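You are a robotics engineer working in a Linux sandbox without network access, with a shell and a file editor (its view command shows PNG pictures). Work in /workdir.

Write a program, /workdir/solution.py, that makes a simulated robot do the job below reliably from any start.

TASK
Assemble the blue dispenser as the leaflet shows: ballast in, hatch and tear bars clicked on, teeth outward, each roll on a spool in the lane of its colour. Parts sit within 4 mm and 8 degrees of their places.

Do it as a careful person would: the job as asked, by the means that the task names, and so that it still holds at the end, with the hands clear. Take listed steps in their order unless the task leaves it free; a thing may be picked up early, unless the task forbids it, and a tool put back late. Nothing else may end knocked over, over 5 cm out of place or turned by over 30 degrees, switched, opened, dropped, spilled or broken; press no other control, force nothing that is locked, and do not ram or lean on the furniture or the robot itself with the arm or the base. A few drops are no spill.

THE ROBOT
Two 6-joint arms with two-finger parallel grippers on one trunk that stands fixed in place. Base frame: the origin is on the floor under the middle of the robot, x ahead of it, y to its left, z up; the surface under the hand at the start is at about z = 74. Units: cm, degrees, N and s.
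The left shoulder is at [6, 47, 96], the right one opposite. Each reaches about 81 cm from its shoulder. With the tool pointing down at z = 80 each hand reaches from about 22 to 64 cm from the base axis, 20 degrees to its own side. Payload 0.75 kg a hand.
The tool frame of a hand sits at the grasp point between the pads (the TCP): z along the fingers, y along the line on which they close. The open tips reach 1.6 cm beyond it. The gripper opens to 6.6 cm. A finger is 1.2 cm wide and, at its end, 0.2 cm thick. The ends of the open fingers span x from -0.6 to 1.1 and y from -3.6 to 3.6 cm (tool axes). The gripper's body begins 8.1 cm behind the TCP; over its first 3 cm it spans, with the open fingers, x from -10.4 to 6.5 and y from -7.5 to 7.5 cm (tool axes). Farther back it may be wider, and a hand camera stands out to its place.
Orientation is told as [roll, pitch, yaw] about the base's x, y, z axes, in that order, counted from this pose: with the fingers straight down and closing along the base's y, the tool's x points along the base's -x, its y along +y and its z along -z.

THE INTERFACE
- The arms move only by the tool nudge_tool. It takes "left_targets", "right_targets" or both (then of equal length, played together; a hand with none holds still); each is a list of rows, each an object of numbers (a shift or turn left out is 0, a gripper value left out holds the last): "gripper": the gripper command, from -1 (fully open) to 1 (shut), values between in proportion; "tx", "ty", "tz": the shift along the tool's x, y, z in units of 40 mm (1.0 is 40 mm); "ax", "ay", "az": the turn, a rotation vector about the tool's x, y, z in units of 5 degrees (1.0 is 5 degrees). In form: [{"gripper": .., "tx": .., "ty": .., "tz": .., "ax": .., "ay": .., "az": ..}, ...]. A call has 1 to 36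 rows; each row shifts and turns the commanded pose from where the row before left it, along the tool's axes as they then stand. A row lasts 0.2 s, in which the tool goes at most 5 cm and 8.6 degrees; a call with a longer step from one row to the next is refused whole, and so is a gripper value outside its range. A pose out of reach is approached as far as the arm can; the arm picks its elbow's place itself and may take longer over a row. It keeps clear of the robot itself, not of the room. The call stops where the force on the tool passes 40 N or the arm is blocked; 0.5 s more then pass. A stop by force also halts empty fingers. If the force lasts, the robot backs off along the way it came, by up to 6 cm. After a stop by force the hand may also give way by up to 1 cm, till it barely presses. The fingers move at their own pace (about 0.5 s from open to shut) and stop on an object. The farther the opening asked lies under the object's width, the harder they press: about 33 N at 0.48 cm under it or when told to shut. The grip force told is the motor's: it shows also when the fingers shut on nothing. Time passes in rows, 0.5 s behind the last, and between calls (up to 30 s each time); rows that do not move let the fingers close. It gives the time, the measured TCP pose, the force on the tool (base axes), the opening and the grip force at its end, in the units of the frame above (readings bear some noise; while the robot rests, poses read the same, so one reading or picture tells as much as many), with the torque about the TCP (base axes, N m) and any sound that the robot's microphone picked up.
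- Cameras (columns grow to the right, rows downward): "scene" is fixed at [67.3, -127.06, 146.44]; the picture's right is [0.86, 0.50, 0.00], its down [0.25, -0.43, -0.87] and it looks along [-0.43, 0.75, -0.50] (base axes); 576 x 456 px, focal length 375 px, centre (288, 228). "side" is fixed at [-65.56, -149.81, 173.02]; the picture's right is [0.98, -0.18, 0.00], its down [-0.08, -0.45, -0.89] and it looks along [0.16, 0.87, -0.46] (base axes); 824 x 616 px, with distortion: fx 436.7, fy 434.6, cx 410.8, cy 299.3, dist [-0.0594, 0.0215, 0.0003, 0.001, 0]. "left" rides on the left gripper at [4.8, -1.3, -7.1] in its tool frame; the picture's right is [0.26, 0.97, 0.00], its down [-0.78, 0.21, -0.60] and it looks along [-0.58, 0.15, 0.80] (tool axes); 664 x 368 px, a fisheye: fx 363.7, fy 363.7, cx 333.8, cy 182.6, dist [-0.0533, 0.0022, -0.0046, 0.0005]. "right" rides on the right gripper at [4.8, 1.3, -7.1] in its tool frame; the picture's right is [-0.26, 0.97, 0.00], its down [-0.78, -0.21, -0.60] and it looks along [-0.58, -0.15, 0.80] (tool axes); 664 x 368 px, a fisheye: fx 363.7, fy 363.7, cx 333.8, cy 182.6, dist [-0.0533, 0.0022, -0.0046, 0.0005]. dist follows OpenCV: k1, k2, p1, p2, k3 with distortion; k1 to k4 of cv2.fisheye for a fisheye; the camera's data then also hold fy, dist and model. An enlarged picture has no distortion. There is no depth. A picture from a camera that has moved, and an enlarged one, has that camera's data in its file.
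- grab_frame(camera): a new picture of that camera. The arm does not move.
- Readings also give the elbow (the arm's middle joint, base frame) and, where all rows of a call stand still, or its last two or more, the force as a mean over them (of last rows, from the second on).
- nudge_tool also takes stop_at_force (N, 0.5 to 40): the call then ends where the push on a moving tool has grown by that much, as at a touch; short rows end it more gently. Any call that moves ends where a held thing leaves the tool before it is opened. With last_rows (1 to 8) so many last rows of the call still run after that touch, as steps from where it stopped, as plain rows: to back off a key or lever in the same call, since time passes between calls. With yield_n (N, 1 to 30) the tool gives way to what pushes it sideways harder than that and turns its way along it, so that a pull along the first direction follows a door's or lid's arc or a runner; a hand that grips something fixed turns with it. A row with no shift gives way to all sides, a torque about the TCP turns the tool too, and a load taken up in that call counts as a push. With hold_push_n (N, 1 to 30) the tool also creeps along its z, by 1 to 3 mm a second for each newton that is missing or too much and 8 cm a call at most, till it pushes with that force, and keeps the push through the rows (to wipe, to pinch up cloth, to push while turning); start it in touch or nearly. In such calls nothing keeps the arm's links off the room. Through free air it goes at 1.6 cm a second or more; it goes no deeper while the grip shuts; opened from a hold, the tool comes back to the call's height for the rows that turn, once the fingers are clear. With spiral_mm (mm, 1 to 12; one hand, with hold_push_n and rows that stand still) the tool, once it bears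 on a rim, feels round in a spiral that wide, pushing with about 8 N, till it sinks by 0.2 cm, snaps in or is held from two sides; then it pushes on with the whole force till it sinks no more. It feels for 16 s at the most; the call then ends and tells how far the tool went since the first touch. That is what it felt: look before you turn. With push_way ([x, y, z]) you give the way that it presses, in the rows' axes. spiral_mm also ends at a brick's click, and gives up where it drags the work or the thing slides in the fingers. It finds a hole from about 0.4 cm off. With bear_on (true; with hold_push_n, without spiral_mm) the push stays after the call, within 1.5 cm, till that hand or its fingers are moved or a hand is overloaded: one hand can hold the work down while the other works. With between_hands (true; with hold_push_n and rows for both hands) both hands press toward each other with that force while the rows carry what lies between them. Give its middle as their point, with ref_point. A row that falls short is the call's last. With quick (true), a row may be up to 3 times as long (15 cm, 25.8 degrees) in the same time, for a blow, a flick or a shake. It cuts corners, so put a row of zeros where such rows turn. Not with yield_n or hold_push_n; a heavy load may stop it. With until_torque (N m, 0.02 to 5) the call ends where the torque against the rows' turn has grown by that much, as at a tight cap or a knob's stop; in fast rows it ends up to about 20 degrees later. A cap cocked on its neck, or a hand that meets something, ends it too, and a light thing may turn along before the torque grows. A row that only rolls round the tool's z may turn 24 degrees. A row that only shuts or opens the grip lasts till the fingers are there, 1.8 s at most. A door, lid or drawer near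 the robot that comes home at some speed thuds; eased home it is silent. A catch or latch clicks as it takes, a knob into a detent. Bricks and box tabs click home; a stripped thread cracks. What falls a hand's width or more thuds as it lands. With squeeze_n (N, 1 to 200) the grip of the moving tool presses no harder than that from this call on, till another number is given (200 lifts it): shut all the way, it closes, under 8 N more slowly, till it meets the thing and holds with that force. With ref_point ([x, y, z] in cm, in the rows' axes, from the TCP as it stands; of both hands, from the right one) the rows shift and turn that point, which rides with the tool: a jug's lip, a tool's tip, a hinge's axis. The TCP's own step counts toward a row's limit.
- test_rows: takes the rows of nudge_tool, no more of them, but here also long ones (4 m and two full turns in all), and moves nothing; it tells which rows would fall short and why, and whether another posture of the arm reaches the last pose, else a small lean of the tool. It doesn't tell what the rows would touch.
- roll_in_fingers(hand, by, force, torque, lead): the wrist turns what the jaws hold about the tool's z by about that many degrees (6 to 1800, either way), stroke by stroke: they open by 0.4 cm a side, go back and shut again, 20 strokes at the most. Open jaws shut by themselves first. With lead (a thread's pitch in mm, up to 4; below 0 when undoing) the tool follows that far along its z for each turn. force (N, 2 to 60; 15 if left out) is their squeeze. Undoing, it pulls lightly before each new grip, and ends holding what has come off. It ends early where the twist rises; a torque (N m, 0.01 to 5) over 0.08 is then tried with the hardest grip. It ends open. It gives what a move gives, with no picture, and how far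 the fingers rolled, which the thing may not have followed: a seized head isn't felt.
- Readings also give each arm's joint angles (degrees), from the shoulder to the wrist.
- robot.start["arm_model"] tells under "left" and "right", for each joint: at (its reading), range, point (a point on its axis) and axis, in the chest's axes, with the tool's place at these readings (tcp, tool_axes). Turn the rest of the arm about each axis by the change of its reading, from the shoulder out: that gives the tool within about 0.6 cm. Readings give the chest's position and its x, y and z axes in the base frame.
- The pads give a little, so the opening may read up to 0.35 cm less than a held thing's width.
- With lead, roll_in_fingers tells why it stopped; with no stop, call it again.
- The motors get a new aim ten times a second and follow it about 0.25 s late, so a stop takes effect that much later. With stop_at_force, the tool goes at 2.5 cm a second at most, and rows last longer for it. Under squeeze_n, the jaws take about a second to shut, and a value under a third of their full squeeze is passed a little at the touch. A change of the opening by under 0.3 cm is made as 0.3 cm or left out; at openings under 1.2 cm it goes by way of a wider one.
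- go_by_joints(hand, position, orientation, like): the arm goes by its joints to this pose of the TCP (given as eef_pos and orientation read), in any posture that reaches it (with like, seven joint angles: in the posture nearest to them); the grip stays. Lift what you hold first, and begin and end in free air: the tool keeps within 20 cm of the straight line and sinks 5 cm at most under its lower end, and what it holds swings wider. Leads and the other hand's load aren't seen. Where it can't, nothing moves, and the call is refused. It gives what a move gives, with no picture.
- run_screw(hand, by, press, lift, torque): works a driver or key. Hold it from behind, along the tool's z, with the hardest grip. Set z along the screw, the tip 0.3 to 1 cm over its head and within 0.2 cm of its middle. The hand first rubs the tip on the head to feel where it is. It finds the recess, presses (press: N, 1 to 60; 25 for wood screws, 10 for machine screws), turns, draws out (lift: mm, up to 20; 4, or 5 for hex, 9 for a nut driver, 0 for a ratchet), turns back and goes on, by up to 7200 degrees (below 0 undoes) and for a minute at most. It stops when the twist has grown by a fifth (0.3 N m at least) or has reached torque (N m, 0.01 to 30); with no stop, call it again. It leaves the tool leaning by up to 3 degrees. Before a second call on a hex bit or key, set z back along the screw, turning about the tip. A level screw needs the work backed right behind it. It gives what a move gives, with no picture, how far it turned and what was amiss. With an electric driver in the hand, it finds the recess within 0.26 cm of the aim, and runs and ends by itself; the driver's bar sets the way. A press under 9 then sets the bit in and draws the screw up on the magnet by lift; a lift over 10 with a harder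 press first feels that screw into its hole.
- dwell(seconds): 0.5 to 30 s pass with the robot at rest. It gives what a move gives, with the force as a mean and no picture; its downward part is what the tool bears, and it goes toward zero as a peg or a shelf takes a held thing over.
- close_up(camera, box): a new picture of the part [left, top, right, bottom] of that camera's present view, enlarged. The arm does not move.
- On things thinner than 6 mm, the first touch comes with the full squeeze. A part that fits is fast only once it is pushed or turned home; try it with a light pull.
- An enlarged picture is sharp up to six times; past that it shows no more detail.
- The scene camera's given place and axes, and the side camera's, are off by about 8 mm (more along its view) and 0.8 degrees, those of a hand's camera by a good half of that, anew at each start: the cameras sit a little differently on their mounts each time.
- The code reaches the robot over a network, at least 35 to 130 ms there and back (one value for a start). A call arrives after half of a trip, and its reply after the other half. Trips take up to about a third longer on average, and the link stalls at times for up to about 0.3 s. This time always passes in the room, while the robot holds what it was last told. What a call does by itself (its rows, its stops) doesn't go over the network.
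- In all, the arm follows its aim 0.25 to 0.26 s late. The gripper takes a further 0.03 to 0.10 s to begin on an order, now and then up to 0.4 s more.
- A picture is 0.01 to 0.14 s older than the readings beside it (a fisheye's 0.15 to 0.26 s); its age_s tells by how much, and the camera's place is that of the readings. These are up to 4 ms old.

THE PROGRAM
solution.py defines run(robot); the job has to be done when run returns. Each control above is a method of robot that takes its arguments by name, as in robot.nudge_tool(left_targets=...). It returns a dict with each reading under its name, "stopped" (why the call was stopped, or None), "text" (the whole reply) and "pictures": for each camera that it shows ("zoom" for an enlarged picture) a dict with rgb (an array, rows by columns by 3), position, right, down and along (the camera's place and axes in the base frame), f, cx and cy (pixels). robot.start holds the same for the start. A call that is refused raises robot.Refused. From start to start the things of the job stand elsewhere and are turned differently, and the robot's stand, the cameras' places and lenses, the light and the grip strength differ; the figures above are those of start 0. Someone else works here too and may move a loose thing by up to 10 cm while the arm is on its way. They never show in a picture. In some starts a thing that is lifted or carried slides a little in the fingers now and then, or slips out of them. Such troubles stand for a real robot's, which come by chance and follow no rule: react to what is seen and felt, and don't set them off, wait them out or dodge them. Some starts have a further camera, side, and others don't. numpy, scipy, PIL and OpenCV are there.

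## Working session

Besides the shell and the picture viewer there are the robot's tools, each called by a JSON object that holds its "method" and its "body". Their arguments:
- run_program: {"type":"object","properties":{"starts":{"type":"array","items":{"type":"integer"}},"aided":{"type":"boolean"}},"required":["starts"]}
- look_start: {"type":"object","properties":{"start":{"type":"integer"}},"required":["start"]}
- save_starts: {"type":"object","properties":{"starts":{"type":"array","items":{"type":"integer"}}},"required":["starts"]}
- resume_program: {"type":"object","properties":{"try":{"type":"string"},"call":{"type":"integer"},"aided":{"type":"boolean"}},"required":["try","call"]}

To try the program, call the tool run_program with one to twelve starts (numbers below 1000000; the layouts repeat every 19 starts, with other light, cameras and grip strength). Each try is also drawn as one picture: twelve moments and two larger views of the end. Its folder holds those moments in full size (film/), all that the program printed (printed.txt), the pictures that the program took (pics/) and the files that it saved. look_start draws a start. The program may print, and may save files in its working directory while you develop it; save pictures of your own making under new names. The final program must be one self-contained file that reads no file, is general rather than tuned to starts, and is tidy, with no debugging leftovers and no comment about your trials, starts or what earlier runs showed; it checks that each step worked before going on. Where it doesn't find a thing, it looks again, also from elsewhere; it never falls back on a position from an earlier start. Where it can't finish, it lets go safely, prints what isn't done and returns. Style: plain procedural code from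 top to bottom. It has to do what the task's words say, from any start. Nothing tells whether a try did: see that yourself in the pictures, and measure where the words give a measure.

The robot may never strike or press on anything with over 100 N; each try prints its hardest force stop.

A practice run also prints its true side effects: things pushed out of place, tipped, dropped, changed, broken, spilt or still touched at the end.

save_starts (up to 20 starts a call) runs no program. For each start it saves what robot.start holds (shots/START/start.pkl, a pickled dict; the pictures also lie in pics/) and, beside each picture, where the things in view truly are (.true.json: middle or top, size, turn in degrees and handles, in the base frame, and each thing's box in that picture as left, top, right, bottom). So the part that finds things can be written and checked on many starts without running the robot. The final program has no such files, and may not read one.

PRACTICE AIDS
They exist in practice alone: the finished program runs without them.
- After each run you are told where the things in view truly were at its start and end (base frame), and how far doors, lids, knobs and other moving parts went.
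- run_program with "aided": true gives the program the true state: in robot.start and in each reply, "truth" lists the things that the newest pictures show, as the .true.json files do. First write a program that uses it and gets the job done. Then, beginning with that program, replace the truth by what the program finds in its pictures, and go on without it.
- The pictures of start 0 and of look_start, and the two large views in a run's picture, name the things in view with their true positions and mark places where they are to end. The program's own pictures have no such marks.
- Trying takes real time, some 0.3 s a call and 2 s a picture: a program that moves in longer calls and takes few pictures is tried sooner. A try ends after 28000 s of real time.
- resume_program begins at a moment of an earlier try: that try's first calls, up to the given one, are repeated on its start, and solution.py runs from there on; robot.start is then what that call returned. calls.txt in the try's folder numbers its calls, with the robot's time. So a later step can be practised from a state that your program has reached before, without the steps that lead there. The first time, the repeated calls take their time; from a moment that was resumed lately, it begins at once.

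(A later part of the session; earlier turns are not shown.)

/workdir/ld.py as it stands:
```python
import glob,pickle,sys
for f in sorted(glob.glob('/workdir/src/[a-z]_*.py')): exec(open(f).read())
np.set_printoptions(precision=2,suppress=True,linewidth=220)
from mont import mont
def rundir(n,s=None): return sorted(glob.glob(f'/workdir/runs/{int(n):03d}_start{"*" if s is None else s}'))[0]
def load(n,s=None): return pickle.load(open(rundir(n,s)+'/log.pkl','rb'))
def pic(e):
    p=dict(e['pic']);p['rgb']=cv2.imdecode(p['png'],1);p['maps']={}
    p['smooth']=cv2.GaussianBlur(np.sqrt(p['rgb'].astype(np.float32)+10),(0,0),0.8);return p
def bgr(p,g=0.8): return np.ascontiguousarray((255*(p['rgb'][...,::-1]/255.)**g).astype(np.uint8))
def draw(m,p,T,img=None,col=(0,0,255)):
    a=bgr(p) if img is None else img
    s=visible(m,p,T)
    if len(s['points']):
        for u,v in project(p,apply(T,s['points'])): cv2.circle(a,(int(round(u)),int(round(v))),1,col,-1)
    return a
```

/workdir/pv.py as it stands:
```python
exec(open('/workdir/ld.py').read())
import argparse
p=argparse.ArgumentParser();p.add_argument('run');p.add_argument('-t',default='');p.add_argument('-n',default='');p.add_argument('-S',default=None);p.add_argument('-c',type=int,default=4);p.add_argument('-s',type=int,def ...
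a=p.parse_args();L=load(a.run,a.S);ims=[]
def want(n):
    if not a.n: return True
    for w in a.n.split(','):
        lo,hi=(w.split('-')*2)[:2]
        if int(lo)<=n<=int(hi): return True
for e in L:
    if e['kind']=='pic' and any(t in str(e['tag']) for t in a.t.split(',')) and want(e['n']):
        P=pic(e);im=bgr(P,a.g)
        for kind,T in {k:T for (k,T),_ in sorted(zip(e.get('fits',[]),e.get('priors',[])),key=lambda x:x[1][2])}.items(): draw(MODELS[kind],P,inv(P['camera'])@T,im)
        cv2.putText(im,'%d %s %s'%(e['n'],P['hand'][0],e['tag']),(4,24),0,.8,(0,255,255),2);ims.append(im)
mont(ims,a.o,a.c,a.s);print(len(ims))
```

```bash
cd /workdir && cat src/g_plan.py
```

```text
# ---------------------------------------------------------------- choosing grasps

TILTS = (0, 14, -14, 26, -26, 36, -36, 44, -44, 50, -50)
# Where the fingertips go, the axis along which they close, the width there, the opening to come with, a cost.
PINCHES = {"ballast": [((0, 0, 1.4), 1, 1.15, 2.4, 0), ((0, 0, 1.35), 0, 4.95, OPEN, 5)],
           "hatch": [((0, 0, 0.92), 1, 1.15, 3.0, 0), ((0, 0, 0.92), 0, 4.25, 6.0, 5)],
           "bar": [((0, 0, 0.3), 0, 3.35, 5.0, 0), ((0, -0.3, 0.35), 1, 2.0, 3.8, 20)],
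           "spool": [((0, 0, 0.5), 1, 1.6, 3.2, 0)],
           "roll": [((0, 4.615, 0.4), 1, 1.5, 3.4, 0)], "reel": [((0, 4.355, 0.42), 1, 1.9, 3.4, 0)]}
FINGERTIPS = ((0, 0, 0), 1, 0, 0, 0)
ROUGH_PINCHES = {"ballast": [((x, 0, 0.6), *across, 0) for x in (-3.7, 3.7) for across in ((1, 2.75, 4.6), (2, 1.15, 2.8))]
                 + [((0, 0, 1.65), 1, 1.15, 3.0, 0), ((0, 0, 1.65), 0, 4.95, OPEN, 0)],
                 "hatch": [((x, 0, 0.55), 1, 3.7, 5.4, 0) for x in (-4.2, 4.2)] + [((x, 0, 0.37), 2, 0.7, 2.2, 0) for x in (-3.8, 3.8)]
                 + [((0, 0, 1.25), 1, 1.15, 3.0, 0), ((0, 0, 1.25), 0, 4.25, 6.0, 0)],
                 "bar": [((0, 0, 0.55), 0, 3.35, 4.5, 0), ((0, -0.25, 0.6), 1, 2.0, 3.4, 0), ((0, 0, 0.55), 2, 1.1, 2.6, 0)],
                 "spool": [((0, 0, 0.85), 1, 1.6, 3.2, 0), ((0, 2.9, 0), 2, 3.0, 5.0, 0)],
                 "roll": [((0, 4.615, 0.7), 1, 1.5, 3.4, 0), ((0, 4.3, 0), 2, 3.0, 5.0, 0)],
                 "reel": [((0, 4.355, 0.75), 1, 2.0, 3.4, 0), ((0, 3.3, 0), 2, 3.0, 5.4, 0)]}


def grasp(pinch, tip, axes, cost, out, rough=False):
    """A way to hold a thing, in the thing's frame: G is the tool's pose, out the way by which it comes and goes."""
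    return dict(zip(("point", "axis", "width", "opening"), pinch), G=pose(tip - axes @ TIP, axes), cost=pinch[4] + cost,
                out=np.array(out), rough=rough)


def backed(hold, distance):
    return pose(distance * hold["out"]) @ hold["G"]


def grasps_from_above(kind):
    """Grasps for a thing that stands upright; each may lean about the line on which the fingers close."""
    result = []
    for pinch, tilt, flip in itertools.product(PINCHES[kind], TILTS, (0, 180)):
        axes = turn("z", 90 * (pinch[1] == 0) + flip) @ DOWN @ turn("y", tilt)
        tip = pinch[0] + np.r_[0.55 * (kind in ("roll", "reel")) * axes[:2, 2], 0.5 * abs(axes[2, 0])]
        result.append(grasp(pinch, tip, axes, (tilt / 25) ** 2, (0, 0, 1)))
    return result


def pokes():
    """Ways to bring the shut fingertips down on the origin."""
    leans = [turn("z", yaw) @ DOWN @ turn("y", tilt) for yaw in range(0, 360, 20) for tilt in TILTS]
    return [grasp(FINGERTIPS, (0, 0, 0.5 * abs(axes[2, 0])), axes, 10 * axes[2, 0] ** 2, (0, 0, 1)) for axes in leans]


def grasps_across_faces():
    """Grasps over both faces of a roll and the rim of its spool."""
    pinch = ((0, 3.15, 0), 2, 3.0, OPEN, 0)
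    leans = [(turn("z", skew) @ turn("x", 90) @ turn("z", flip), (skew / 10) ** 2) for skew in (0, 12, -12, 24, -24) for flip in (0, 180)]
    return [grasp(pinch, pinch[0], axes, cost, -axes[:, 2]) for axes, cost in leans]


def rough_grasps(thing):
    """Grasps, some of them askew, that only serve to fetch a thing that has fallen over or lies in a tight place."""
    lying, result = thing["T"][:3, :3], []
    samples = STATE["random"].uniform((-1, -1, -52, -0.4), (1, 1, 52, 0.7), (1200, 4))
    for pinch, (skew, slant, tilt, depth), flip in itertools.product(ROUGH_PINCHES[thing["kind"]], samples, (0, 180)):
        line, skew, slant = lying[:, pinch[1]], skew * (16 if pinch[1] == 0 else 32), 24 * slant * abs(slant)
        rise = np.degrees(np.arcsin(line[2].clip(-1, 1))) + slant
        overlap = 0.55 + depth + np.radians(0.3 * abs(tilt) - 0.5 * pinch[2] * abs(slant))
        if abs(rise) < 50 and overlap > 0.35:
            level = lying.T @ turn("z", heading(line) - 90 + skew) @ turn("x", rise)
            axes = level @ turn("z", flip) @ DOWN @ turn("y", tilt)
            cost = (tilt / 25) ** 2 + (skew / 12) ** 2 + (slant / 6) ** 2 + ((1.1 - overlap) / 0.25) ** 2
            result.append(grasp(pinch, pinch[0] - depth * level[:, 2], axes, cost, level[:, 2], True))
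    return result


def alike(kind, T):
    """The poses in which a thing looks the same as at T."""
    angles = range(0, 360, 10) if kind in ROUND else (0,) if kind == "bar" else (0, 180)
    return np.array([T @ flat(0, 0, angle, 0) for angle in angles])


def distances(thing, points):
    """How near each point comes to a thing's solids; below zero inside."""
    local = apply(inv(thing["T"]), points)
    corners = np.vstack(hulls(thing))
    near = np.all((local > corners.min(0) - 2) & (local < corners.max(0) + 2), axis=1)
    result = np.full(len(points), 2.0)
    if near.any():
        result[near] = np.min([(local[near] @ own[:, :3].T + own[:, 3]).max(1) for own in MODELS[thing["kind"]]["planes"]], axis=0)
    return result


def crowding(T, opening, things, ground):
    """How tight the room is round a hand at T; infinite where it would touch something."""
    own = hand_points(opening)
    points, margin = apply(T, own), 0.07 * (TIP[2] - own[:, 2])
    if headroom(points - np.outer(margin, (0, 0, 1)), ground) < 0.2:
        return np.inf
    room = min([1.0] + [(distances(thing, points) - margin).min() for thing in things])
    return np.inf if room < 0.08 else 0.3 / room - 0.3


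def effort(hand, poses):
    """The strain of coming down to these poses from above."""
    return np.maximum(strain(hand, poses), strain(hand, lifted(poses, 4.5)))


def options_for(holds, poses, things, extra=None, hands=HANDS):
    """For each hand and grasp that works at one of a thing's poses: (cost, hand, grasp, the index of the pose)."""
    ground, result = heights(0.5, ()), []
    for hand, hold in itertools.product(hands, holds):
        opening = hold["opening"] if extra is None else min(OPEN, hold["width"] + extra)
        costs, best = effort(hand, poses @ hold["G"]) + hold["cost"] / 2, (np.inf,)
        for i in np.argsort(costs):
            if costs[i] >= best[0]:
                break
            cost = costs[i] + crowding(poses[i] @ hold["G"], opening, things, ground)
            best = (cost, hand, hold, i) if cost < best[0] else best
        result += [best] * (len(best) > 1)
    return sorted(result, key=lambda option: option[0])


def free_spots(thing):
    """Poses in which a thing can be put down on the table, by place and turn."""
    free = STATE["tabletop"] & (heights(1.5, standing(thing)) <= TABLE)
    places = PLAN[::4, ::4][free[::4, ::4]]
    turns = np.array([flat(0, 0, yaw) @ RESTS[thing["kind"]][0] for yaw in range(0, 360, 15)])
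    spots = pose(np.c_[places, np.zeros(len(places))])[:, None] @ turns
    corners = np.array(hulls(thing)[0])
    rim = np.vstack([(corners + np.roll(corners, shift, axis=0)) / 2 for shift in (0, 4)] + [corners / 2])
    points = np.moveaxis(spots[..., :2, :3] @ rim.T + spots[..., :2, 3:], -2, -1)
    return spots, free[tuple(np.moveaxis(cells(points), -1, 0))].all(-1)


def stopover(thing, picks, places):
    """Where to put a thing down between one of the picks and one of the grasps that can place it."""
    spots, free = free_spots(thing)
    things, ground, drop = standing(thing), heights(0.5, ()), 0.8 if thing.get("hand") else 0.2
    first, second = (np.array([np.where(free, cost + hold["cost"] / 2 + effort(hand, spots @ hold["G"]), np.inf)
                               for cost, hand, hold, _ in options]) for options in (picks, places))
    then = np.broadcast_to(second.min(0).argmin(1)[:, None] if thing["kind"] in ROUND else np.arange(free.shape[1]), free.shape)
    near = widened(heights(0, things) > TABLE, 8)[tuple(cells(spots[:, 0, :2, 3]).T)]
    totals = first.min(0) + np.take_along_axis(second.min(0), then, 1).clip(None, 60) + 2 * near[:, None]
    totals += 0.03 * norm(spots[..., :2, 3] - (32, 0), axis=-1)
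    best = (np.inf, None, None)
    for i, j in zip(*np.unravel_index(np.argsort(totals, axis=None)[:600], totals.shape)):
        if totals[i, j] >= best[0]:
            break
        pick, place = picks[first[:, i, j].argmin()], places[second[:, i, then[i, j]].argmin()]
        cost = totals[i, j] + crowding(lifted(spots[i, j] @ pick[2]["G"], drop), pick[2]["opening"], things, ground) \
            + crowding(spots[i, then[i, j]] @ place[2]["G"], place[2]["opening"], things, ground)
        best = (cost, pick, spots[i, j]) if cost < best[0] else best
    return best


def held_grasp(thing):
    """The grasp in which a thing is held, as last measured."""
    return dict(thing["hold"], G=inv(thing["in_hand"]), cost=0)


def either_way_up(T):
    return np.vstack([alike("roll", T), alike("roll", T @ pose(axes=turn("y", 180)))])


def partners(kind, given, offers):
    """Which of the offered (cost, grasp) leave room for a hand that holds on: (cost, turn of the thing, grasp)."""
    leaving = cKDTree(np.vstack([apply(backed(given, back), hand_points(opening))
                                 for back, opening in ((0, given["width"]), (0, given["opening"]), (2, given["opening"]))]))
    result = []
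    for cost, hold in offers:
        own = hand_points(hold["opening"])
        for spin in either_way_up(np.eye(4)) if kind in ROUND else alike(kind, np.eye(4)):
            room = min((leaving.query(apply(spin @ backed(hold, back), own), distance_upper_bound=6)[0] + 0.15 * own[:, 2]).min()
                       for back in (0, 3, 6))
            if room > (1.0 if kind == "bar" else 1.4):
                result.append((cost + hold["cost"] / 2 + 2 / room, spin, hold))
    return result


def meeting(thing, pick, offers):
    """Where the other hand can take a thing over, in one of the offered (cost, grasp). Returns a cost and
    the thing's pose there, the turn of the thing to which the grasp applies, and the grasp."""
    _, giver, given, _ = pick
    options, ground, reel = partners(thing["kind"], given, offers), heights(2.0), thing["kind"] == "reel"
    if not options:
        return np.inf, None
    angles = STATE["random"].uniform((-180, 90 * reel, -180), (180, 180 - 90 * reel, 180), (30000, 3))
    poses = pose(STATE["random"].uniform((26, -20, 82), (52, 20, 104), (30000, 3)),
                 Rotation.from_euler("ZYZ", angles, degrees=True).as_matrix())

    def awkward(hand, hold, at):
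        cost = np.maximum(*(strain(hand, at @ backed(hold, back)) for back in (0, 6)))
        return cost + (reel and hold["axis"] == 2) * (np.arccos(at[..., 2, 1].clip(-1, 1)) / 0.6) ** 2

    def in_free_air(hand, T, points):
        return headroom(arm_points(hand, joints_for(hand, T), points), ground) > 3

    laden, empty = hand_points(OPEN, dict(thing, in_hand=inv(given["G"]))), hand_points(OPEN)
    off_table = widened(~STATE["tabletop"], 4)[tuple(cells(poses[:, :3, 3]).T)]
    giving = awkward(giver, given, poses) + (poses[:, 2, 3] - 82) / 6 + (poses[:, 1, 3] / 12) ** 2 + 4 * off_table
    best = [i for i in np.argsort(giving)[:1200] if giving[i] < np.inf and in_free_air(giver, poses[i] @ given["G"], laden)]
    totals = np.array([cost + giving[best] + awkward(OTHER[giver], hold, poses[best] @ spin) for cost, spin, hold in options])
    for i, j in zip(*np.unravel_index(np.argsort(totals, axis=None)[:1000], totals.shape)) if best else ():
        T, (_, spin, hold) = poses[best[j]], options[i]
        if totals[i, j] < np.inf and in_free_air(OTHER[giver], T @ spin @ hold["G"], empty):
            return totals[i, j], (T, spin, hold)
    return np.inf, None


def cheapest(ways):
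    return min(ways, key=lambda way: way[0], default=(np.inf, None, None, None))


def unlike(picks, count):
    """So many of the picks, the best first, that differ in their hand, pinch or lean."""
    result = []
    for pick in picks:
        if all(pick[1] != other[1] or np.any(np.array(gap(pick[2]["G"], other[2]["G"])) > (2, 30)) for other in result):
            result.append(pick)
    return result[:count]


def detours(thing, picks, holds, places):
    """Ways from the picks to a grasp that can place the thing, by way of the table or of the other hand."""
    ways = []
    if picks and thing["kind"] != "reel":
        cost, pick, spot = stopover(thing, picks[:20] + unlike(picks[20:], 20), places)
        ways.append((cost + 8, pick, "put down", spot))
    for pick in unlike(picks, 12):
        direct = [(place[0], place[2]) for place in places if place[1] != pick[1]]
        for toll, offers in ((10, direct[:12]), (26 + places[0][0], [(0, hold) for hold in holds if hold["cost"] % 5 < 2.2])):
            toll += pick[0] + (0 if thing["kind"] in ("roll", "reel") else 20)
            if toll + 3 < cheapest(ways)[0]:
                cost, detail = meeting(thing, pick, offers)
                ways.append((toll + cost, pick, "pass", detail))
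    return ways


def plan(thing, goals, extra, things):
    """A cost, the pick to begin with, and what to do once the thing is held: ("place", the index of a goal),
    ("put down", a spot on the table) or ("pass", a meeting with the other hand)."""
    kind, upright = thing["kind"], grasps_from_above(thing["kind"])
    holds = grasps_across_faces() if kind == "reel" else upright
    places = options_for(holds, goals, things, extra)
    if not places:
        raise Trouble("no hand reaches the place of the %s" % kind)
    if thing.get("hand"):
        hold = held_grasp(thing)
        picks = [(0, thing["hand"], hold, None)]
        usable = [] if hold["rough"] or (kind == "reel" and hold["axis"] != 2) else [hold]
        ways = [(place[0] - 8, picks[0], "place", place[3]) for place in options_for(usable, goals, things, extra, [thing["hand"]])]
    else:
        poses = alike(kind, thing["T"])
        picks = options_for(upright, poses, things) if thing["T"][2, 2] > 0.85 else []
        ways = [(pick[0] + place[0], pick, "place", place[3]) for pick in picks for place in places
                if pick[1] == place[1] and pick[2] is place[2]]
    if cheapest(ways)[0] > 14:
        ways += detours(thing, picks, holds, places)
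    if cheapest(ways)[0] > 60 and not thing.get("hand"):
        ways += detours(thing, options_for(rough_grasps(thing), poses, things + [thing]), holds, places)
    return cheapest(ways)
```

```bash
cd /workdir && python3 pv.py 25 -S 4 -n 179,188,196,198,222,228 -c 3 -s 560
```

```text
6
```

View /workdir/v/a.png

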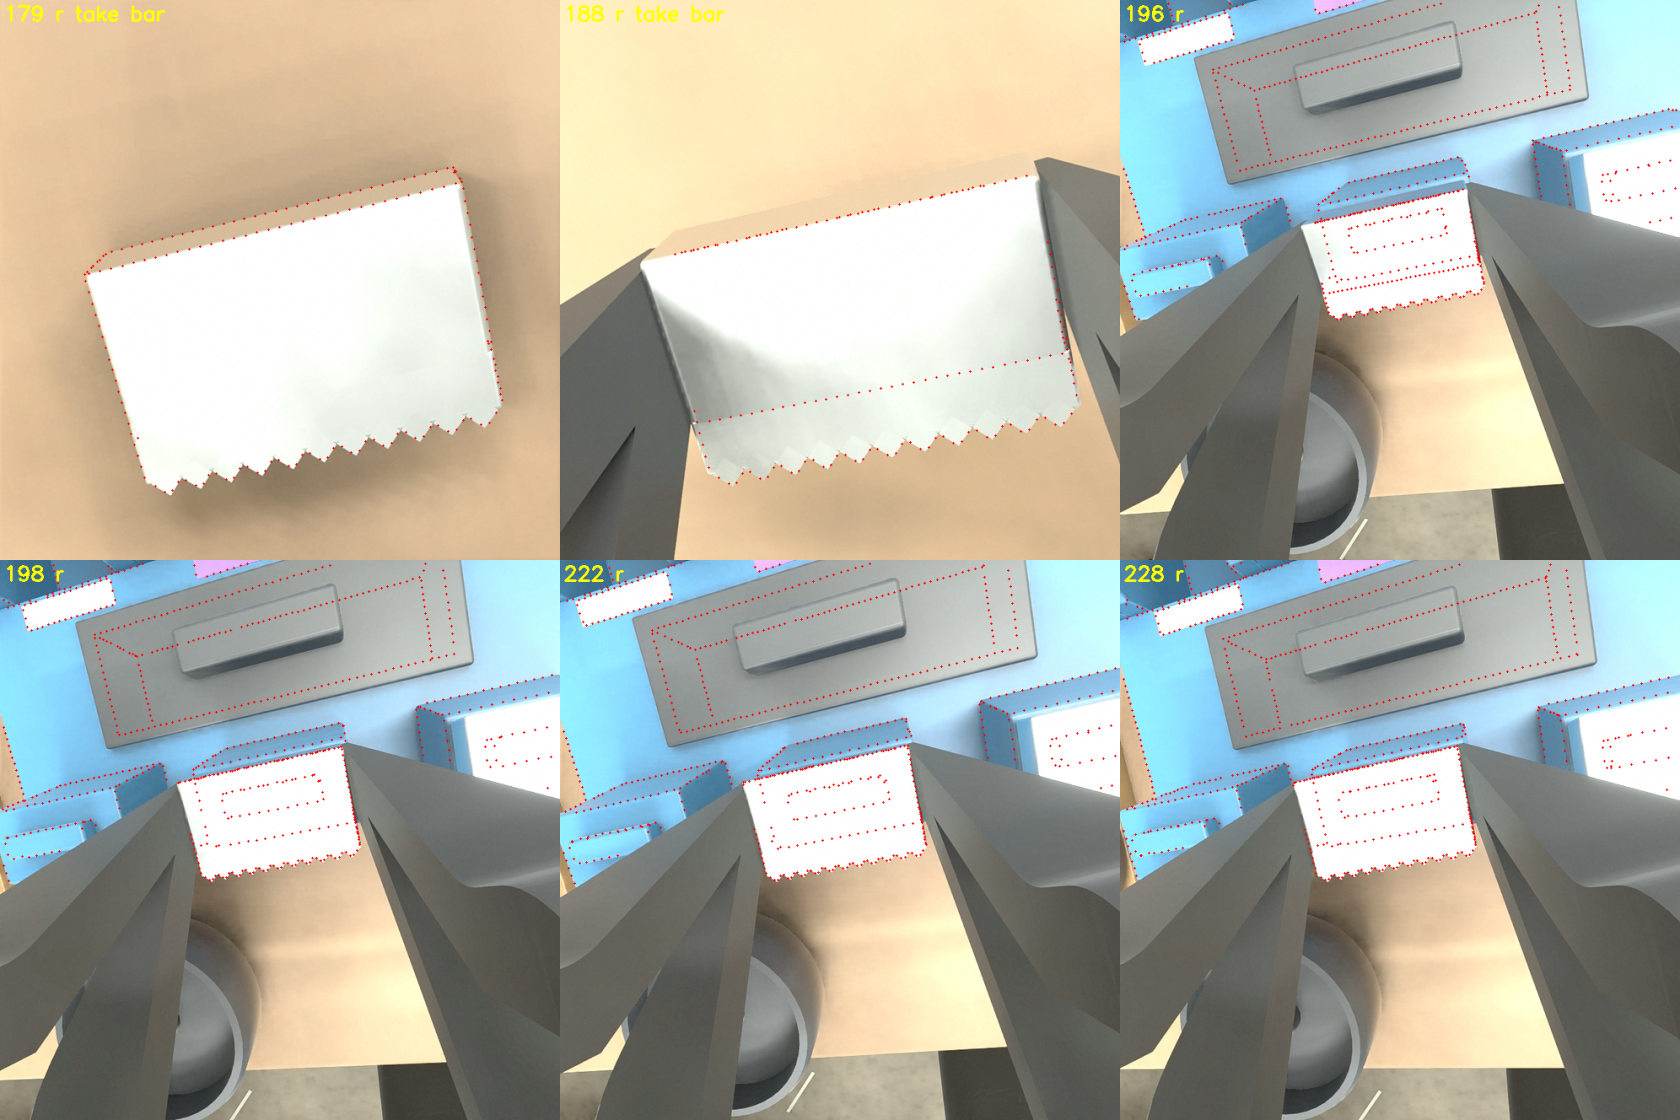

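```bash
cd /workdir && cat src/e_look.py && cat src/b_edges.py && cat ld.py
```

```text
# ---------------------------------------------------------------- close looks at known things

ON_TOP = np.array([0.5, 0.5, 0.12, 0.4, 0.4, 5])     # how far a thing may be from where it is expected
UNSETTLED = np.array([0.3, 0.3, 0.3, 4, 4, 4])
IN_HAND = np.array([0.3, 0.06, 0.3, 2, 6, 2])        # this one in the axes of the fingertips
SURE = 0.45                                          # the least share of matching edges in a fit that can be trusted


def screened(picture, things):
    """The picture, knowing that these things hide what lies behind them."""
    screens = [(inv(where(thing)) @ picture["camera"], MODELS[thing["kind"]]["planes"]) for thing in things]
    return dict(picture, screens=picture["screens"] + screens)


def among_others(picture, thing):
    """The picture, knowing what may stand before a thing."""
    line = np.linspace(picture["camera"][:3, 3], where(thing)[:3, 3], 8)
    return screened(picture, [other for other in STATE["things"] if other is not thing and other["kind"] != "board"
                              and norm(line - where(other)[:3, 3], axis=1).min() < 16])


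def refine(kind, T, picture, spread, frame=None):
    """Fits a thing that may have gone from T by about spread, along and about the axes of a frame.
    Returns the match and its pose."""
    model, to_camera = MODELS[kind], inv(picture["camera"])
    T, frame = to_camera @ T, to_camera @ (pose(T[:3, 3]) if frame is None else frame)
    reaches = (12, 9, 7, 5, 4, 3, 4) if picture["f"] / norm(T[:3, 3]) > 20 else (4, 3, 3, 2)
    starts = [*explore(model, picture, T, spread, frame)[:5:2], np.zeros(6)]
    quality, found = best_fit(fit(model, picture, T, spread, reaches, frame, six) for six in starts)
    return quality, picture["camera"] @ found


def move(thing, T):
    """Notes a standing thing's new place; the parts that sit in the body go with it."""
    thing["T"] = T if thing.get("fallen") else slid(thing["T"], T)
    for part in STATE["things"] if thing["kind"] == "body" else ():
        if "seat" in part:
            part["T"] = thing["T"] @ part["seat"]


def see_standing(thing, picture):
    """The pose of a standing thing as this picture shows it."""
    kind, picture, spread = thing["kind"], among_others(picture, thing), UNSETTLED if thing.get("fallen") else ON_TOP
    guesses = [thing["T"]] + [turned(thing["T"], 180)] * (kind == "bar" and not thing.get("fallen"))
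    fits = [refine(kind, T, picture, spread) for T in guesses]
    if best_fit(fits)[0] < SURE + 0.2:
        fits += [refine(kind, T, picture, spread * (2.5, 2.5, 1, 1, 1, 2.5)) for T in guesses]
    quality, T = best_fit(fits)
    if quality < SURE:
        if kind != "body":
            forget(thing)
        raise Trouble("the %s is not where it was" % kind)
    move(thing, T)
    return T


def squared(thing):
    """How a held thing lies in the tool frame when the pads bear flat on it."""
    T, hold = thing["in_hand"], thing["hold"]
    line = T[:3, hold["axis"]]
    T = pose(TIP, Rotation.align_vectors([(0, np.sign(line[1]), 0)], [line])[0].as_matrix()) @ pose(-TIP) @ T
    return pose((0, -apply(T, hold["point"])[1], 0)) @ T


def held_shape(thing):
    return "pinched " * (thing["kind"] in ("roll", "reel") and thing["hold"]["axis"] == 1) + thing["kind"]


def see_held(thing, picture=None):
    """Measures how a thing lies in the fingers, between which it may have slid or swung."""
    hand, kind = thing["hand"], held_shape(thing)
    picture, tips = among_others(picture or close_view(hand, outline(thing)), thing), tool(hand) @ pose(TIP)
    fits = [refine(kind, where(thing), picture, UNSETTLED, tips)] if thing["hold"]["rough"] else []
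    thing["in_hand"] = squared(thing)
    fits.append(refine(kind, where(thing), picture, IN_HAND, tips))
    for swing in (0, 20, -20, 45, -45, 70, -70):
        if best_fit(fits)[0] < SURE + (0.2 if abs(swing) < 30 else 0):
            T = tips @ pose(axes=turn("y", swing)) @ inv(tips) @ where(thing)
            fits.append(refine(kind, T, picture, 2 * IN_HAND, tips))
    quality, T = best_fit(fits)
    if quality < SURE - 0.1:
        raise Trouble("the %s cannot be made out in the fingers" % kind)
    thing["in_hand"] = inv(tool(hand)) @ T

# ---------------------------------------------------------------- shapes, as convex solids with edges

def box(x0, x1, y0, y1, z0, z1):
    return [(x, y, z) for x in (x0, x1) for y in (y0, y1) for z in (z0, z1)]


def slab(x0, x1, outline):
    return [(x, y, z) for x in (x0, x1) for y, z in outline]


def loop(points):
    return [(points[i - 1], points[i]) for i in range(len(points))]


def circle(radius, z, count=48):
    return [(radius * np.cos(a), radius * np.sin(a), z) for a in np.arange(count) * 2 * np.pi / count]


def faces(solid):
    planes = ConvexHull(np.array(solid, float)).equations
    return planes[np.unique(planes.round(4), axis=0, return_index=True)[1]]


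def shape(solids, lines=(), rounded=(), step=0.2):
    """Points along the edges of solids and along drawn lines; rounded solids only hide what is behind."""
    planes = [faces(solid) for solid in solids]
    edges = [(a, b, True) for a, b in lines]
    for solid, own in zip(solids, planes):
        touching = np.abs(np.array(solid) @ own[:, :3].T + own[:, 3]) < 1e-3
        for i, j in itertools.combinations(range(len(solid)), 2):
            shared = own[touching[i] & touching[j], :3]
            if len(shared) == 2 and shared[0] @ shared[1] < 0.85:
                edges.append((solid[i], solid[j], False))
    points, ways, drawn = [], [], []
    for a, b, is_line in edges:
        a, b = np.array(a, float), np.array(b, float)
        count = max(1, int(norm(b - a) / step))
        points += [a + (b - a) * (k + 0.5) / count for k in range(count)]
        ways += [(b - a) / norm(b - a)] * count
        drawn += [is_line] * count
    points, ways = np.array(points), np.array(ways)
    u = np.cross(ways, [0.31, 0.57, 0.76])
    u /= norm(u, axis=1, keepdims=True)
    filled = np.zeros(len(points))
    for a in np.arange(24) * np.pi / 12 if solids else ():
        probe = points + 0.02 * (np.cos(a) * u + np.sin(a) * np.cross(ways, u))
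        filled += np.any([(probe @ own[:, :3].T + own[:, 3]).max(1) < 0 for own in planes], axis=0)
    real = np.array(drawn) | ((np.abs(filled - 12) > 1.5) & (filled < 22))
    return {"points": points[real], "ways": ways[real], "planes": planes + [faces(solid) for solid in rounded]}


def thinned(model, keep):
    return dict(model, points=model["points"][keep], ways=model["ways"][keep])


def hidden(planes, points, eye):
    result = np.zeros(len(points), bool)
    rays = eye - points
    for own in planes:
        outside, rate = points @ own[:, :3].T + own[:, 3] + 0.03, rays @ own[:, :3].T
        along = -outside / np.where(np.abs(rate) < 1e-9, 1e-9, rate)
        result |= np.where(rate < 0, along, 0).max(1).clip(0) < np.where(rate >= 0, along, 1).min(1).clip(None, 1)
    return result


def fingers(opening, length, margin=0.0):
    """The two wedge-shaped fingers in the tool frame."""
    return [[(TIP[0] + x, side * (opening / 2 + y), TIP[2] - back + (0 if back else margin))
             for back in (0, length)
             for x in (0.5 + 0.192 * back + margin, -0.5 - 0.363 * back - margin)
             for y in (-0.01 + 0.101 * back - margin, 0.175 + 0.443 * back + margin)] for side in (-1, 1)]


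def finger_planes(opening):
    """The fingers with their round bosses, as far as they hide things."""
    bosses = [[(1.9 + x, side * (opening / 2 + y), z - 5.08) for x, z, _ in circle(0.88, 0, 12) for y in (0.95, 2.7)]
              for side in (-1, 1)]
    return [faces(solid) for solid in fingers(opening, 8.0, 0.06) + bosses]


def body_shape():
    half, end, deck, floor, wall, notch = 8.9, 10.75, 3.79, 1.02, 1.75, 2.45
    solids = [box(-half, half, -end, end, 0, floor), box(-half, half, -end, -6.88, floor, deck),
              box(-half, half, -3.84, -2.37, floor, deck), box(-half, -5.03, -6.88, -3.84, floor, deck),
              box(5.03, half, -6.88, -3.84, floor, deck)]
    front = [(-2.37, floor), (-2.37, 4.55), (-0.7, 6.71), (1.13, 8.55), (2.67, 9.13)]
    back = [(4.85, 9.13), (6.38, 8.88), (8.94, 7.36), (end, 4.02), (end, floor)]
    lines = []
    for x in LANES:
        solids.append(slab(x - 1.79, x + 1.79, [(-end, deck), (-10.46, 6.99), (-8.58, 6.99), (-7.99, deck)]))
        solids.append(box(x - 1.07, x + 1.07, -9.8, -9.25, 6.99, 7.55))
        for a, b in ((x - wall, x - notch), (x + wall, x + notch)):
            solids.append(slab(a, b, front + [(3.3, 8.1), (3.3, floor)]))
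            solids.append(slab(a, b, back + [(4.23, floor), (4.23, 8.1)]))
            solids.append(box(a, b, 3.3, 4.23, floor, 6.52))
        lines += loop([(x - 1.51, -3.19, deck), (x + 1.51, -3.19, deck), (x + 1.51, -2.45, deck), (x - 1.51, -2.45, deck)])
        lines += loop([(x - 1.63, -end, 0.95), (x + 1.63, -end, 0.95), (x + 1.63, -end, 2.8), (x - 1.63, -end, 2.8)])
    borders = [-half] + [x + side * notch for x in LANES for side in (-1, 1)] + [half]
    solids += [slab(a, b, front + back) for a, b in zip(borders[::2], borders[1::2])]
    return shape(solids, lines)


def tube(inner, outer, z0, z1, count=16):
    rims = [circle(radius, z, count) for radius in (inner / np.cos(np.pi / count), outer) for z in (z0, z1)]
    return [[rim[i - 1] for rim in rims] + [rim[i] for rim in rims] for i in range(count)]


def round_shape(circles, rounded, drums):
    """Circles (radius, height) on both faces of a thing that is alike either way up; drums show an outline."""
    rims = [np.array(circle(radius, side * z, int(16 + 40 * radius))) for radius, z in circles for side in (-1, 1)]
    points = np.vstack(rims)
    ways = np.cross([0, 0, 1], points)
    return dict(points=points, ways=ways / norm(ways, axis=1, keepdims=True), drums=drums,
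                planes=[faces(solid) for solid in rounded])


def bar_shape():
    teeth = [(0.1505 * (i - 11), -1.395 if i % 2 else -1.245, 1.11) for i in range(23)]
    block = box(-1.695, 1.695, -0.785, 0.785, 0, 1.11)
    model = shape([block, box(-1.695, 1.695, -1.23, -0.785, 0.91, 1.11)], list(zip(teeth, teeth[1:])), step=0.1)
    return dict(thinned(model, np.abs(model["points"][:, 1] + 1.23) > 1e-3),
                from_afar=shape([block, box(-1.695, 1.695, -1.32, -0.785, 0.91, 1.11)], step=0.15))


def board_shape():
    rims = [line for y in HOLES for line in loop(np.add(circle(0.45, 1.2, 24), (0, y, 0)))]
    return shape([box(-3.6, 3.6, -14, 14, 0, 1.2)], rims, step=0.3)


LANES = (-5.61, 0.0, 5.61)
HOLES = (-10.0, 0.0, 10.0)
ROLL_EDGES, ROLL_WALL = [(5.41, 1.5), (4.06, 1.5), (3.82, 1.5)], tube(3.82, 5.41, -1.5, 1.5)
SPOOL_EDGES = [(3.59, 1.5), (3.3, 1.5), (3.3, 0.2), (0.8, 0.2), (0.8, 1.5), (0.32, 2.2)]
SPOOL_CORE = [circle(radius, -z, 16) + circle(radius, z, 16) for radius, z in ((3.5, 0.2), (0.8, 1.5), (0.4, 2.1))]
STUBS = [(0.4, -2.1, -1.6), (0.4, 1.6, 2.1)]
MODELS = {"body": body_shape(), "bar": bar_shape(),
          "ballast": shape([box(-4.885, 4.885, -1.385, 1.385, 0, 1.18), box(-2.48, 2.48, -0.585, 0.585, 1.18, 2.08)]),
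          "hatch": shape([box(-4.88, 4.88, -1.43, 1.43, 0, 0.45), box(-5.37, 5.37, -1.865, 1.865, 0.45, 0.73),
                          box(-2.125, 2.125, -0.575, 0.575, 0.73, 1.8)]),
          "board": board_shape(),
          "roll": round_shape(ROLL_EDGES, ROLL_WALL, [(5.41, -1.4, 1.4)]),
          "spool": round_shape(SPOOL_EDGES + [(3.75, 1.34)], tube(3.3, 3.62, -1.5, 1.5) + SPOOL_CORE
                               + tube(3.5, 3.75, -1.3, 1.3, 12), [(3.75, -1.2, 1.2)] + STUBS),
          "reel": round_shape(ROLL_EDGES + SPOOL_EDGES, tube(3.3, 5.41, -1.5, 1.5) + SPOOL_CORE,
                              [(5.41, -1.4, 1.4)] + STUBS)}
SQUASH = pose((0, 4.6, 0.8), np.diag([1, 0.96, 1])) @ pose((0, -4.6, -0.8))     # of a roll that is held by its wall
PLAY = 0.15     # of a spool in its roll
MODELS.update({"pinched " + kind: dict(MODELS[kind], squashed=True) for kind in ("roll", "reel")})


# ---------------------------------------------------------------- pictures, and fitting shapes to them

def project(picture, points):
    """Pixels of points given in the camera's axes."""
    x, y, z = np.moveaxis(points, -1, 0)
    if picture.get("model") == "fisheye":
        radius = np.hypot(x, y) + 1e-9
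        angle = np.arctan2(radius, z)
        scale = angle * np.polyval([*picture["dist"][::-1], 1], angle * angle) / radius
    else:
        scale = 1 / np.maximum(z, 1e-3)
    return np.stack([picture["cx"] + picture["f"] * scale * x, picture["cy"] + picture.get("fy", picture["f"]) * scale * y], -1)


def prepared(hand, picture):
    """Adds what the fits need: the camera's true pose, a smoothed copy, and what stands before the lens."""
    arm = ARM[hand]
    return dict(picture, hand=hand, q=arm["q"], camera=tool(hand) @ arm["mount"], maps={},
                smooth=cv2.GaussianBlur(np.sqrt(picture["rgb"].astype(np.float32) + 10), (0, 0), 0.8),
                screens=[(arm["mount"], finger_planes(arm["opening"]))])


def wide_view(hand):
    return prepared(hand, STATE["robot"].grab_frame(camera=hand)["pictures"][hand])


def close_view(hand, points, margin=15):
    """An enlarged picture that takes in these points of the room."""
    lens = ARM[hand]["lens"]
    height, width = lens["rgb"].shape[:2]
    pixels = project(lens, apply(inv(tool(hand) @ ARM[hand]["mount"]), np.atleast_2d(points)))
    low, high = pixels.min(0).clip(0, (width, height)), pixels.max(0).clip(0, (width, height))
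    half = int(np.clip((high - low).max() / 2 + margin, 40, height / 2))
    u, v = ((low + high) / 2).clip(half, (width - half, height - half)).astype(int).tolist()
    reply = STATE["robot"].close_up(camera=hand, box=[u - half, v - half, u + half, v + half])
    return prepared(hand, reply["pictures"]["zoom"])


def in_sight(picture, points):
    """Which points (camera axes) lie in the picture with nothing before them."""
    height, width = picture["rgb"].shape[:2]
    pixels = project(picture, points)
    seen = (points[:, 2] > 1) & np.all((pixels > 3) & (pixels < (width - 4, height - 4)), axis=1)
    for frame, planes in picture["screens"]:
        seen[seen] = ~hidden(planes, apply(frame, points[seen]), frame[:3, 3])
    return seen


def visible(model, picture, T):
    """The edge points that show in the picture, spread evenly over it."""
    eye = inv(T)[:3, 3]
    if picture["f"] / norm(eye) < 20:
        model = model.get("from_afar", model)
    for radius, z0, z1 in model.get("drums", ()):
        if norm(eye[:2]) > radius + 0.5:
            spread = np.degrees(np.arccos(radius / norm(eye[:2])))
            sides = [turn("z", heading(eye) + side * spread) @ (radius, 0, z)
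                     for side in (-1, 1) for z in np.arange(z0, z1, 0.1)]
            model = dict(model, points=np.vstack([model["points"], sides]),
                         ways=np.vstack([model["ways"], [(0, 0, 1)] * len(sides)]))
    seen = in_sight(picture, apply(T, model["points"]))
    seen[seen] = ~hidden(model["planes"], model["points"][seen], eye)
    model = thinned(model, seen)
    if not seen.any():
        return model
    if model.get("squashed"):
        tape = norm(model["points"][:, :2], axis=1, keepdims=True) > 3.8
        model["points"] = np.where(tape, apply(SQUASH, model["points"]), model["points"] + (0, PLAY, 0))
    pixels = project(picture, apply(T, model["points"]))
    spacing = np.clip(np.ptp(pixels, axis=0).max() / 70, 1, 7)
    return thinned(model, np.unique((pixels // spacing) @ (1, 1e4), return_index=True)[1])


def edge_pixels(model, picture, T):
    pixels = project(picture, apply(T, model["points"]))
    along = project(picture, apply(T, model["points"] + 0.01 * model["ways"])) - pixels
    return pixels, along / (norm(along, axis=-1, keepdims=True) + 1e-9)


def nearest_edges(model, picture, T, reach):
    """For each model point the image edge beside it: its pixel, its normal and its strength."""
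    pixels, along = edge_pixels(model, picture, T)
    normal, steps = np.c_[-along[:, 1], along[:, 0]], np.arange(-reach - 2, reach + 3)
    profile = 0
    for shift in range(-2, 3):
        at = ((pixels + shift * along)[:, None] + steps[None, :, None] * normal[:, None]).astype(np.float32)
        profile = profile + cv2.remap(picture["smooth"], at[..., 0], at[..., 1], cv2.INTER_LINEAR,
                                      borderMode=cv2.BORDER_REPLICATE) / 5
    slope = norm(profile[:, 2:] - profile[:, :-2], axis=2)
    before, here, after = slope[:, :-2], slope[:, 1:-1], slope[:, 2:]
    strength = np.where((here >= before) & (here > after) & (here > 0.15), np.minimum(here / 0.8, 1), 0)
    offset = steps[2:-2] + (0.5 * (before - after) / np.minimum(before - 2 * here + after, -1e-6)).clip(-1, 1)
    best = np.arange(len(pixels)), (strength * np.exp(-0.5 * (steps[2:-2] / (0.6 * reach)) ** 2)).argmax(1)
    return pixels + normal * offset[best][:, None], normal, strength[best]


def fit(model, picture, T, spread, reaches=(12, 9, 7, 5, 4, 3, 3), frame=None, six=np.zeros(6)):
    """Draws the pose T (camera axes) onto the picture's edges. It may go by about spread along and about
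    the axes of a frame, beginning at six. Returns the share of edge points that match, and the pose."""
    frame = T if frame is None else frame
    within, prior = inv(frame) @ T, np.diag(4 / np.square(spread))
    for reach in reaches:
        seen = visible(model, picture, frame @ from_six(six) @ within)
        if len(seen["points"]) < 12:
            return 0.0, T
        found, normal, strength = nearest_edges(seen, picture, frame @ from_six(six) @ within, reach)

        def misses(at):
            return ((found - project(picture, apply(frame @ from_six(at) @ within, seen["points"]))) * normal).sum(-1)

        for _ in range(3):
            miss, *nudged = misses(six + 1e-3 * np.eye(7, 6, -1))
            slopes, weight = (miss - nudged).T / 1e-3, strength / (1 + (miss / (0.25 * reach)) ** 2) ** 2
            six = six + np.linalg.solve(slopes.T @ (slopes * weight[:, None]) + prior,
                                        slopes.T @ (weight * miss) - prior @ six)
    return np.mean(strength * (np.abs(misses(six)) < 0.4 * reaches[-1])), frame @ from_six(six) @ within


def best_fit(fits):
    return max(fits, key=lambda pair: pair[0])


def edge_maps(picture, shrink):
    """How strongly an edge of each of eight directions passes through each pixel of a shrunk picture."""
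    if shrink not in picture["maps"]:
        small = cv2.resize(picture["smooth"], None, fx=1 / shrink, fy=1 / shrink, interpolation=cv2.INTER_AREA)
        gx, gy = cv2.Sobel(small, cv2.CV_32F, 1, 0) / 4, cv2.Sobel(small, cv2.CV_32F, 0, 1) / 4
        maps = []
        for angle in np.arange(8, dtype=np.float32) * np.float32(np.pi / 8):
            across = norm(gx * np.cos(angle) + gy * np.sin(angle), axis=2)
            along = norm(gy * np.cos(angle) - gx * np.sin(angle), axis=2)
            edge = np.clip(across - 1.5 * along - 0.1, 0, 0.6) / 0.6
            maps.append(cv2.GaussianBlur(edge, (0, 0), 1.2) - cv2.GaussianBlur(edge, (0, 0), 6))
        picture["maps"][shrink] = np.array(maps)
    return picture["maps"][shrink]


def directions(along):
    return np.round(np.arctan2(along[..., 0], -along[..., 1]) / (np.pi / 8)).astype(int) % 8


def search(model, picture, guesses, reach, shrink=3):
    """Shifts each guess across the picture by up to reach pixels; returns them, best match first."""
    reach = max(1, int(reach / shrink))
    maps = np.pad(edge_maps(picture, shrink), ((0, 0), (reach + 1,) * 2, (reach + 1,) * 2))
    sample = thinned(model, np.random.default_rng(0).permutation(len(model["points"]))[:750])
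    results = []
    for T in guesses:
        seen = visible(sample, picture, T)
        if len(seen["points"]) < 12:
            continue
        pixels, along = edge_pixels(seen, picture, T)
        bins, corners = directions(along), np.round((pixels + 0.5) / shrink + 0.5).astype(int)
        score = sum(maps[b, v:v + 2 * reach + 1, u:u + 2 * reach + 1] for b, (u, v) in zip(bins, corners))
        dv, du = (np.array(np.unravel_index(score.argmax(), score.shape)) - reach) * shrink
        middle = apply(T, seen["points"]).mean(0)
        shift = np.array([du, dv, 0]) * middle[2] / picture["f"]
        results.append((score.max() / (len(bins) + 20), pose(shift) @ T))
    return [T for _, T in sorted(results, key=lambda result: -result[0])]


def explore(model, picture, T, spread, frame):
    """Scatters poses round T and lets the best ones climb on to the picture's edges.
    Returns their shifts and turns in the frame, best match first."""
    random, seen = STATE["random"], visible(model, picture, T)
    if len(seen["points"]) < 12:
        return np.zeros((1, 6))
    seen = thinned(seen, random.permutation(len(seen["points"]))[:130])
    size = np.ptp(project(picture, apply(T, seen["points"])), axis=0).max()

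    def scores(sixes, coarseness):
        shrink = int(np.clip(coarseness * size / 500, 1, coarseness))
        maps = edge_maps(picture, shrink)
        pixels, along = edge_pixels(seen, picture, frame @ from_six(sixes.reshape(-1, 6)) @ inv(frame) @ T)
        at = (pixels / shrink).astype(int)
        u, v = np.moveaxis(at.clip(0, np.array(maps.shape[:0:-1]) - 1), -1, 0)
        return (maps[directions(along), v, u] * (u == at[..., 0]) * (v == at[..., 1])).sum(1).reshape(sixes.shape[:-1])

    sixes = random.normal(size=(1500, 6)) * spread * random.uniform(0, 1.6, (1500, 1))
    sixes = sixes[np.argsort(-scores(sixes, 10))]
    for keep, coarseness, step in ((20, 10, 0.3), (16, 6, 0.2), (12, 6, 0.12), (8, 3, 0.08), (6, 3, 0.04)):
        tries = sixes[:keep, None] + random.normal(size=(keep, 50, 6)) * spread * step * np.linspace(0, 1.3, 50)[:, None]
        marks = scores(tries, coarseness)
        sixes = tries[np.arange(keep), marks.argmax(1)][np.argsort(-marks.max(1))]
    return sixes
import glob,pickle,sys
for f in sorted(glob.glob('/workdir/src/[a-z]_*.py')): exec(open(f).read())
np.set_printoptions(precision=2,suppress=True,linewidth=220)
from mont import mont
def rundir(n,s=None): return sorted(glob.glob(f'/workdir/runs/{int(n):03d}_start{"*" if s is None else s}'))[0]
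def load(n,s=None): return pickle.load(open(rundir(n,s)+'/log.pkl','rb'))
def pic(e):
    p=dict(e['pic']);p['rgb']=cv2.imdecode(p['png'],1);p['maps']={}
    p['smooth']=cv2.GaussianBlur(np.sqrt(p['rgb'].astype(np.float32)+10),(0,0),0.8);return p
def bgr(p,g=0.8): return np.ascontiguousarray((255*(p['rgb'][...,::-1]/255.)**g).astype(np.uint8))
def draw(m,p,T,img=None,col=(0,0,255)):
    a=bgr(p) if img is None else img
    s=visible(m,p,T)
    if len(s['points']):
        for u,v in project(p,apply(T,s['points'])): cv2.circle(a,(int(round(u)),int(round(v))),1,col,-1)
    return a
```

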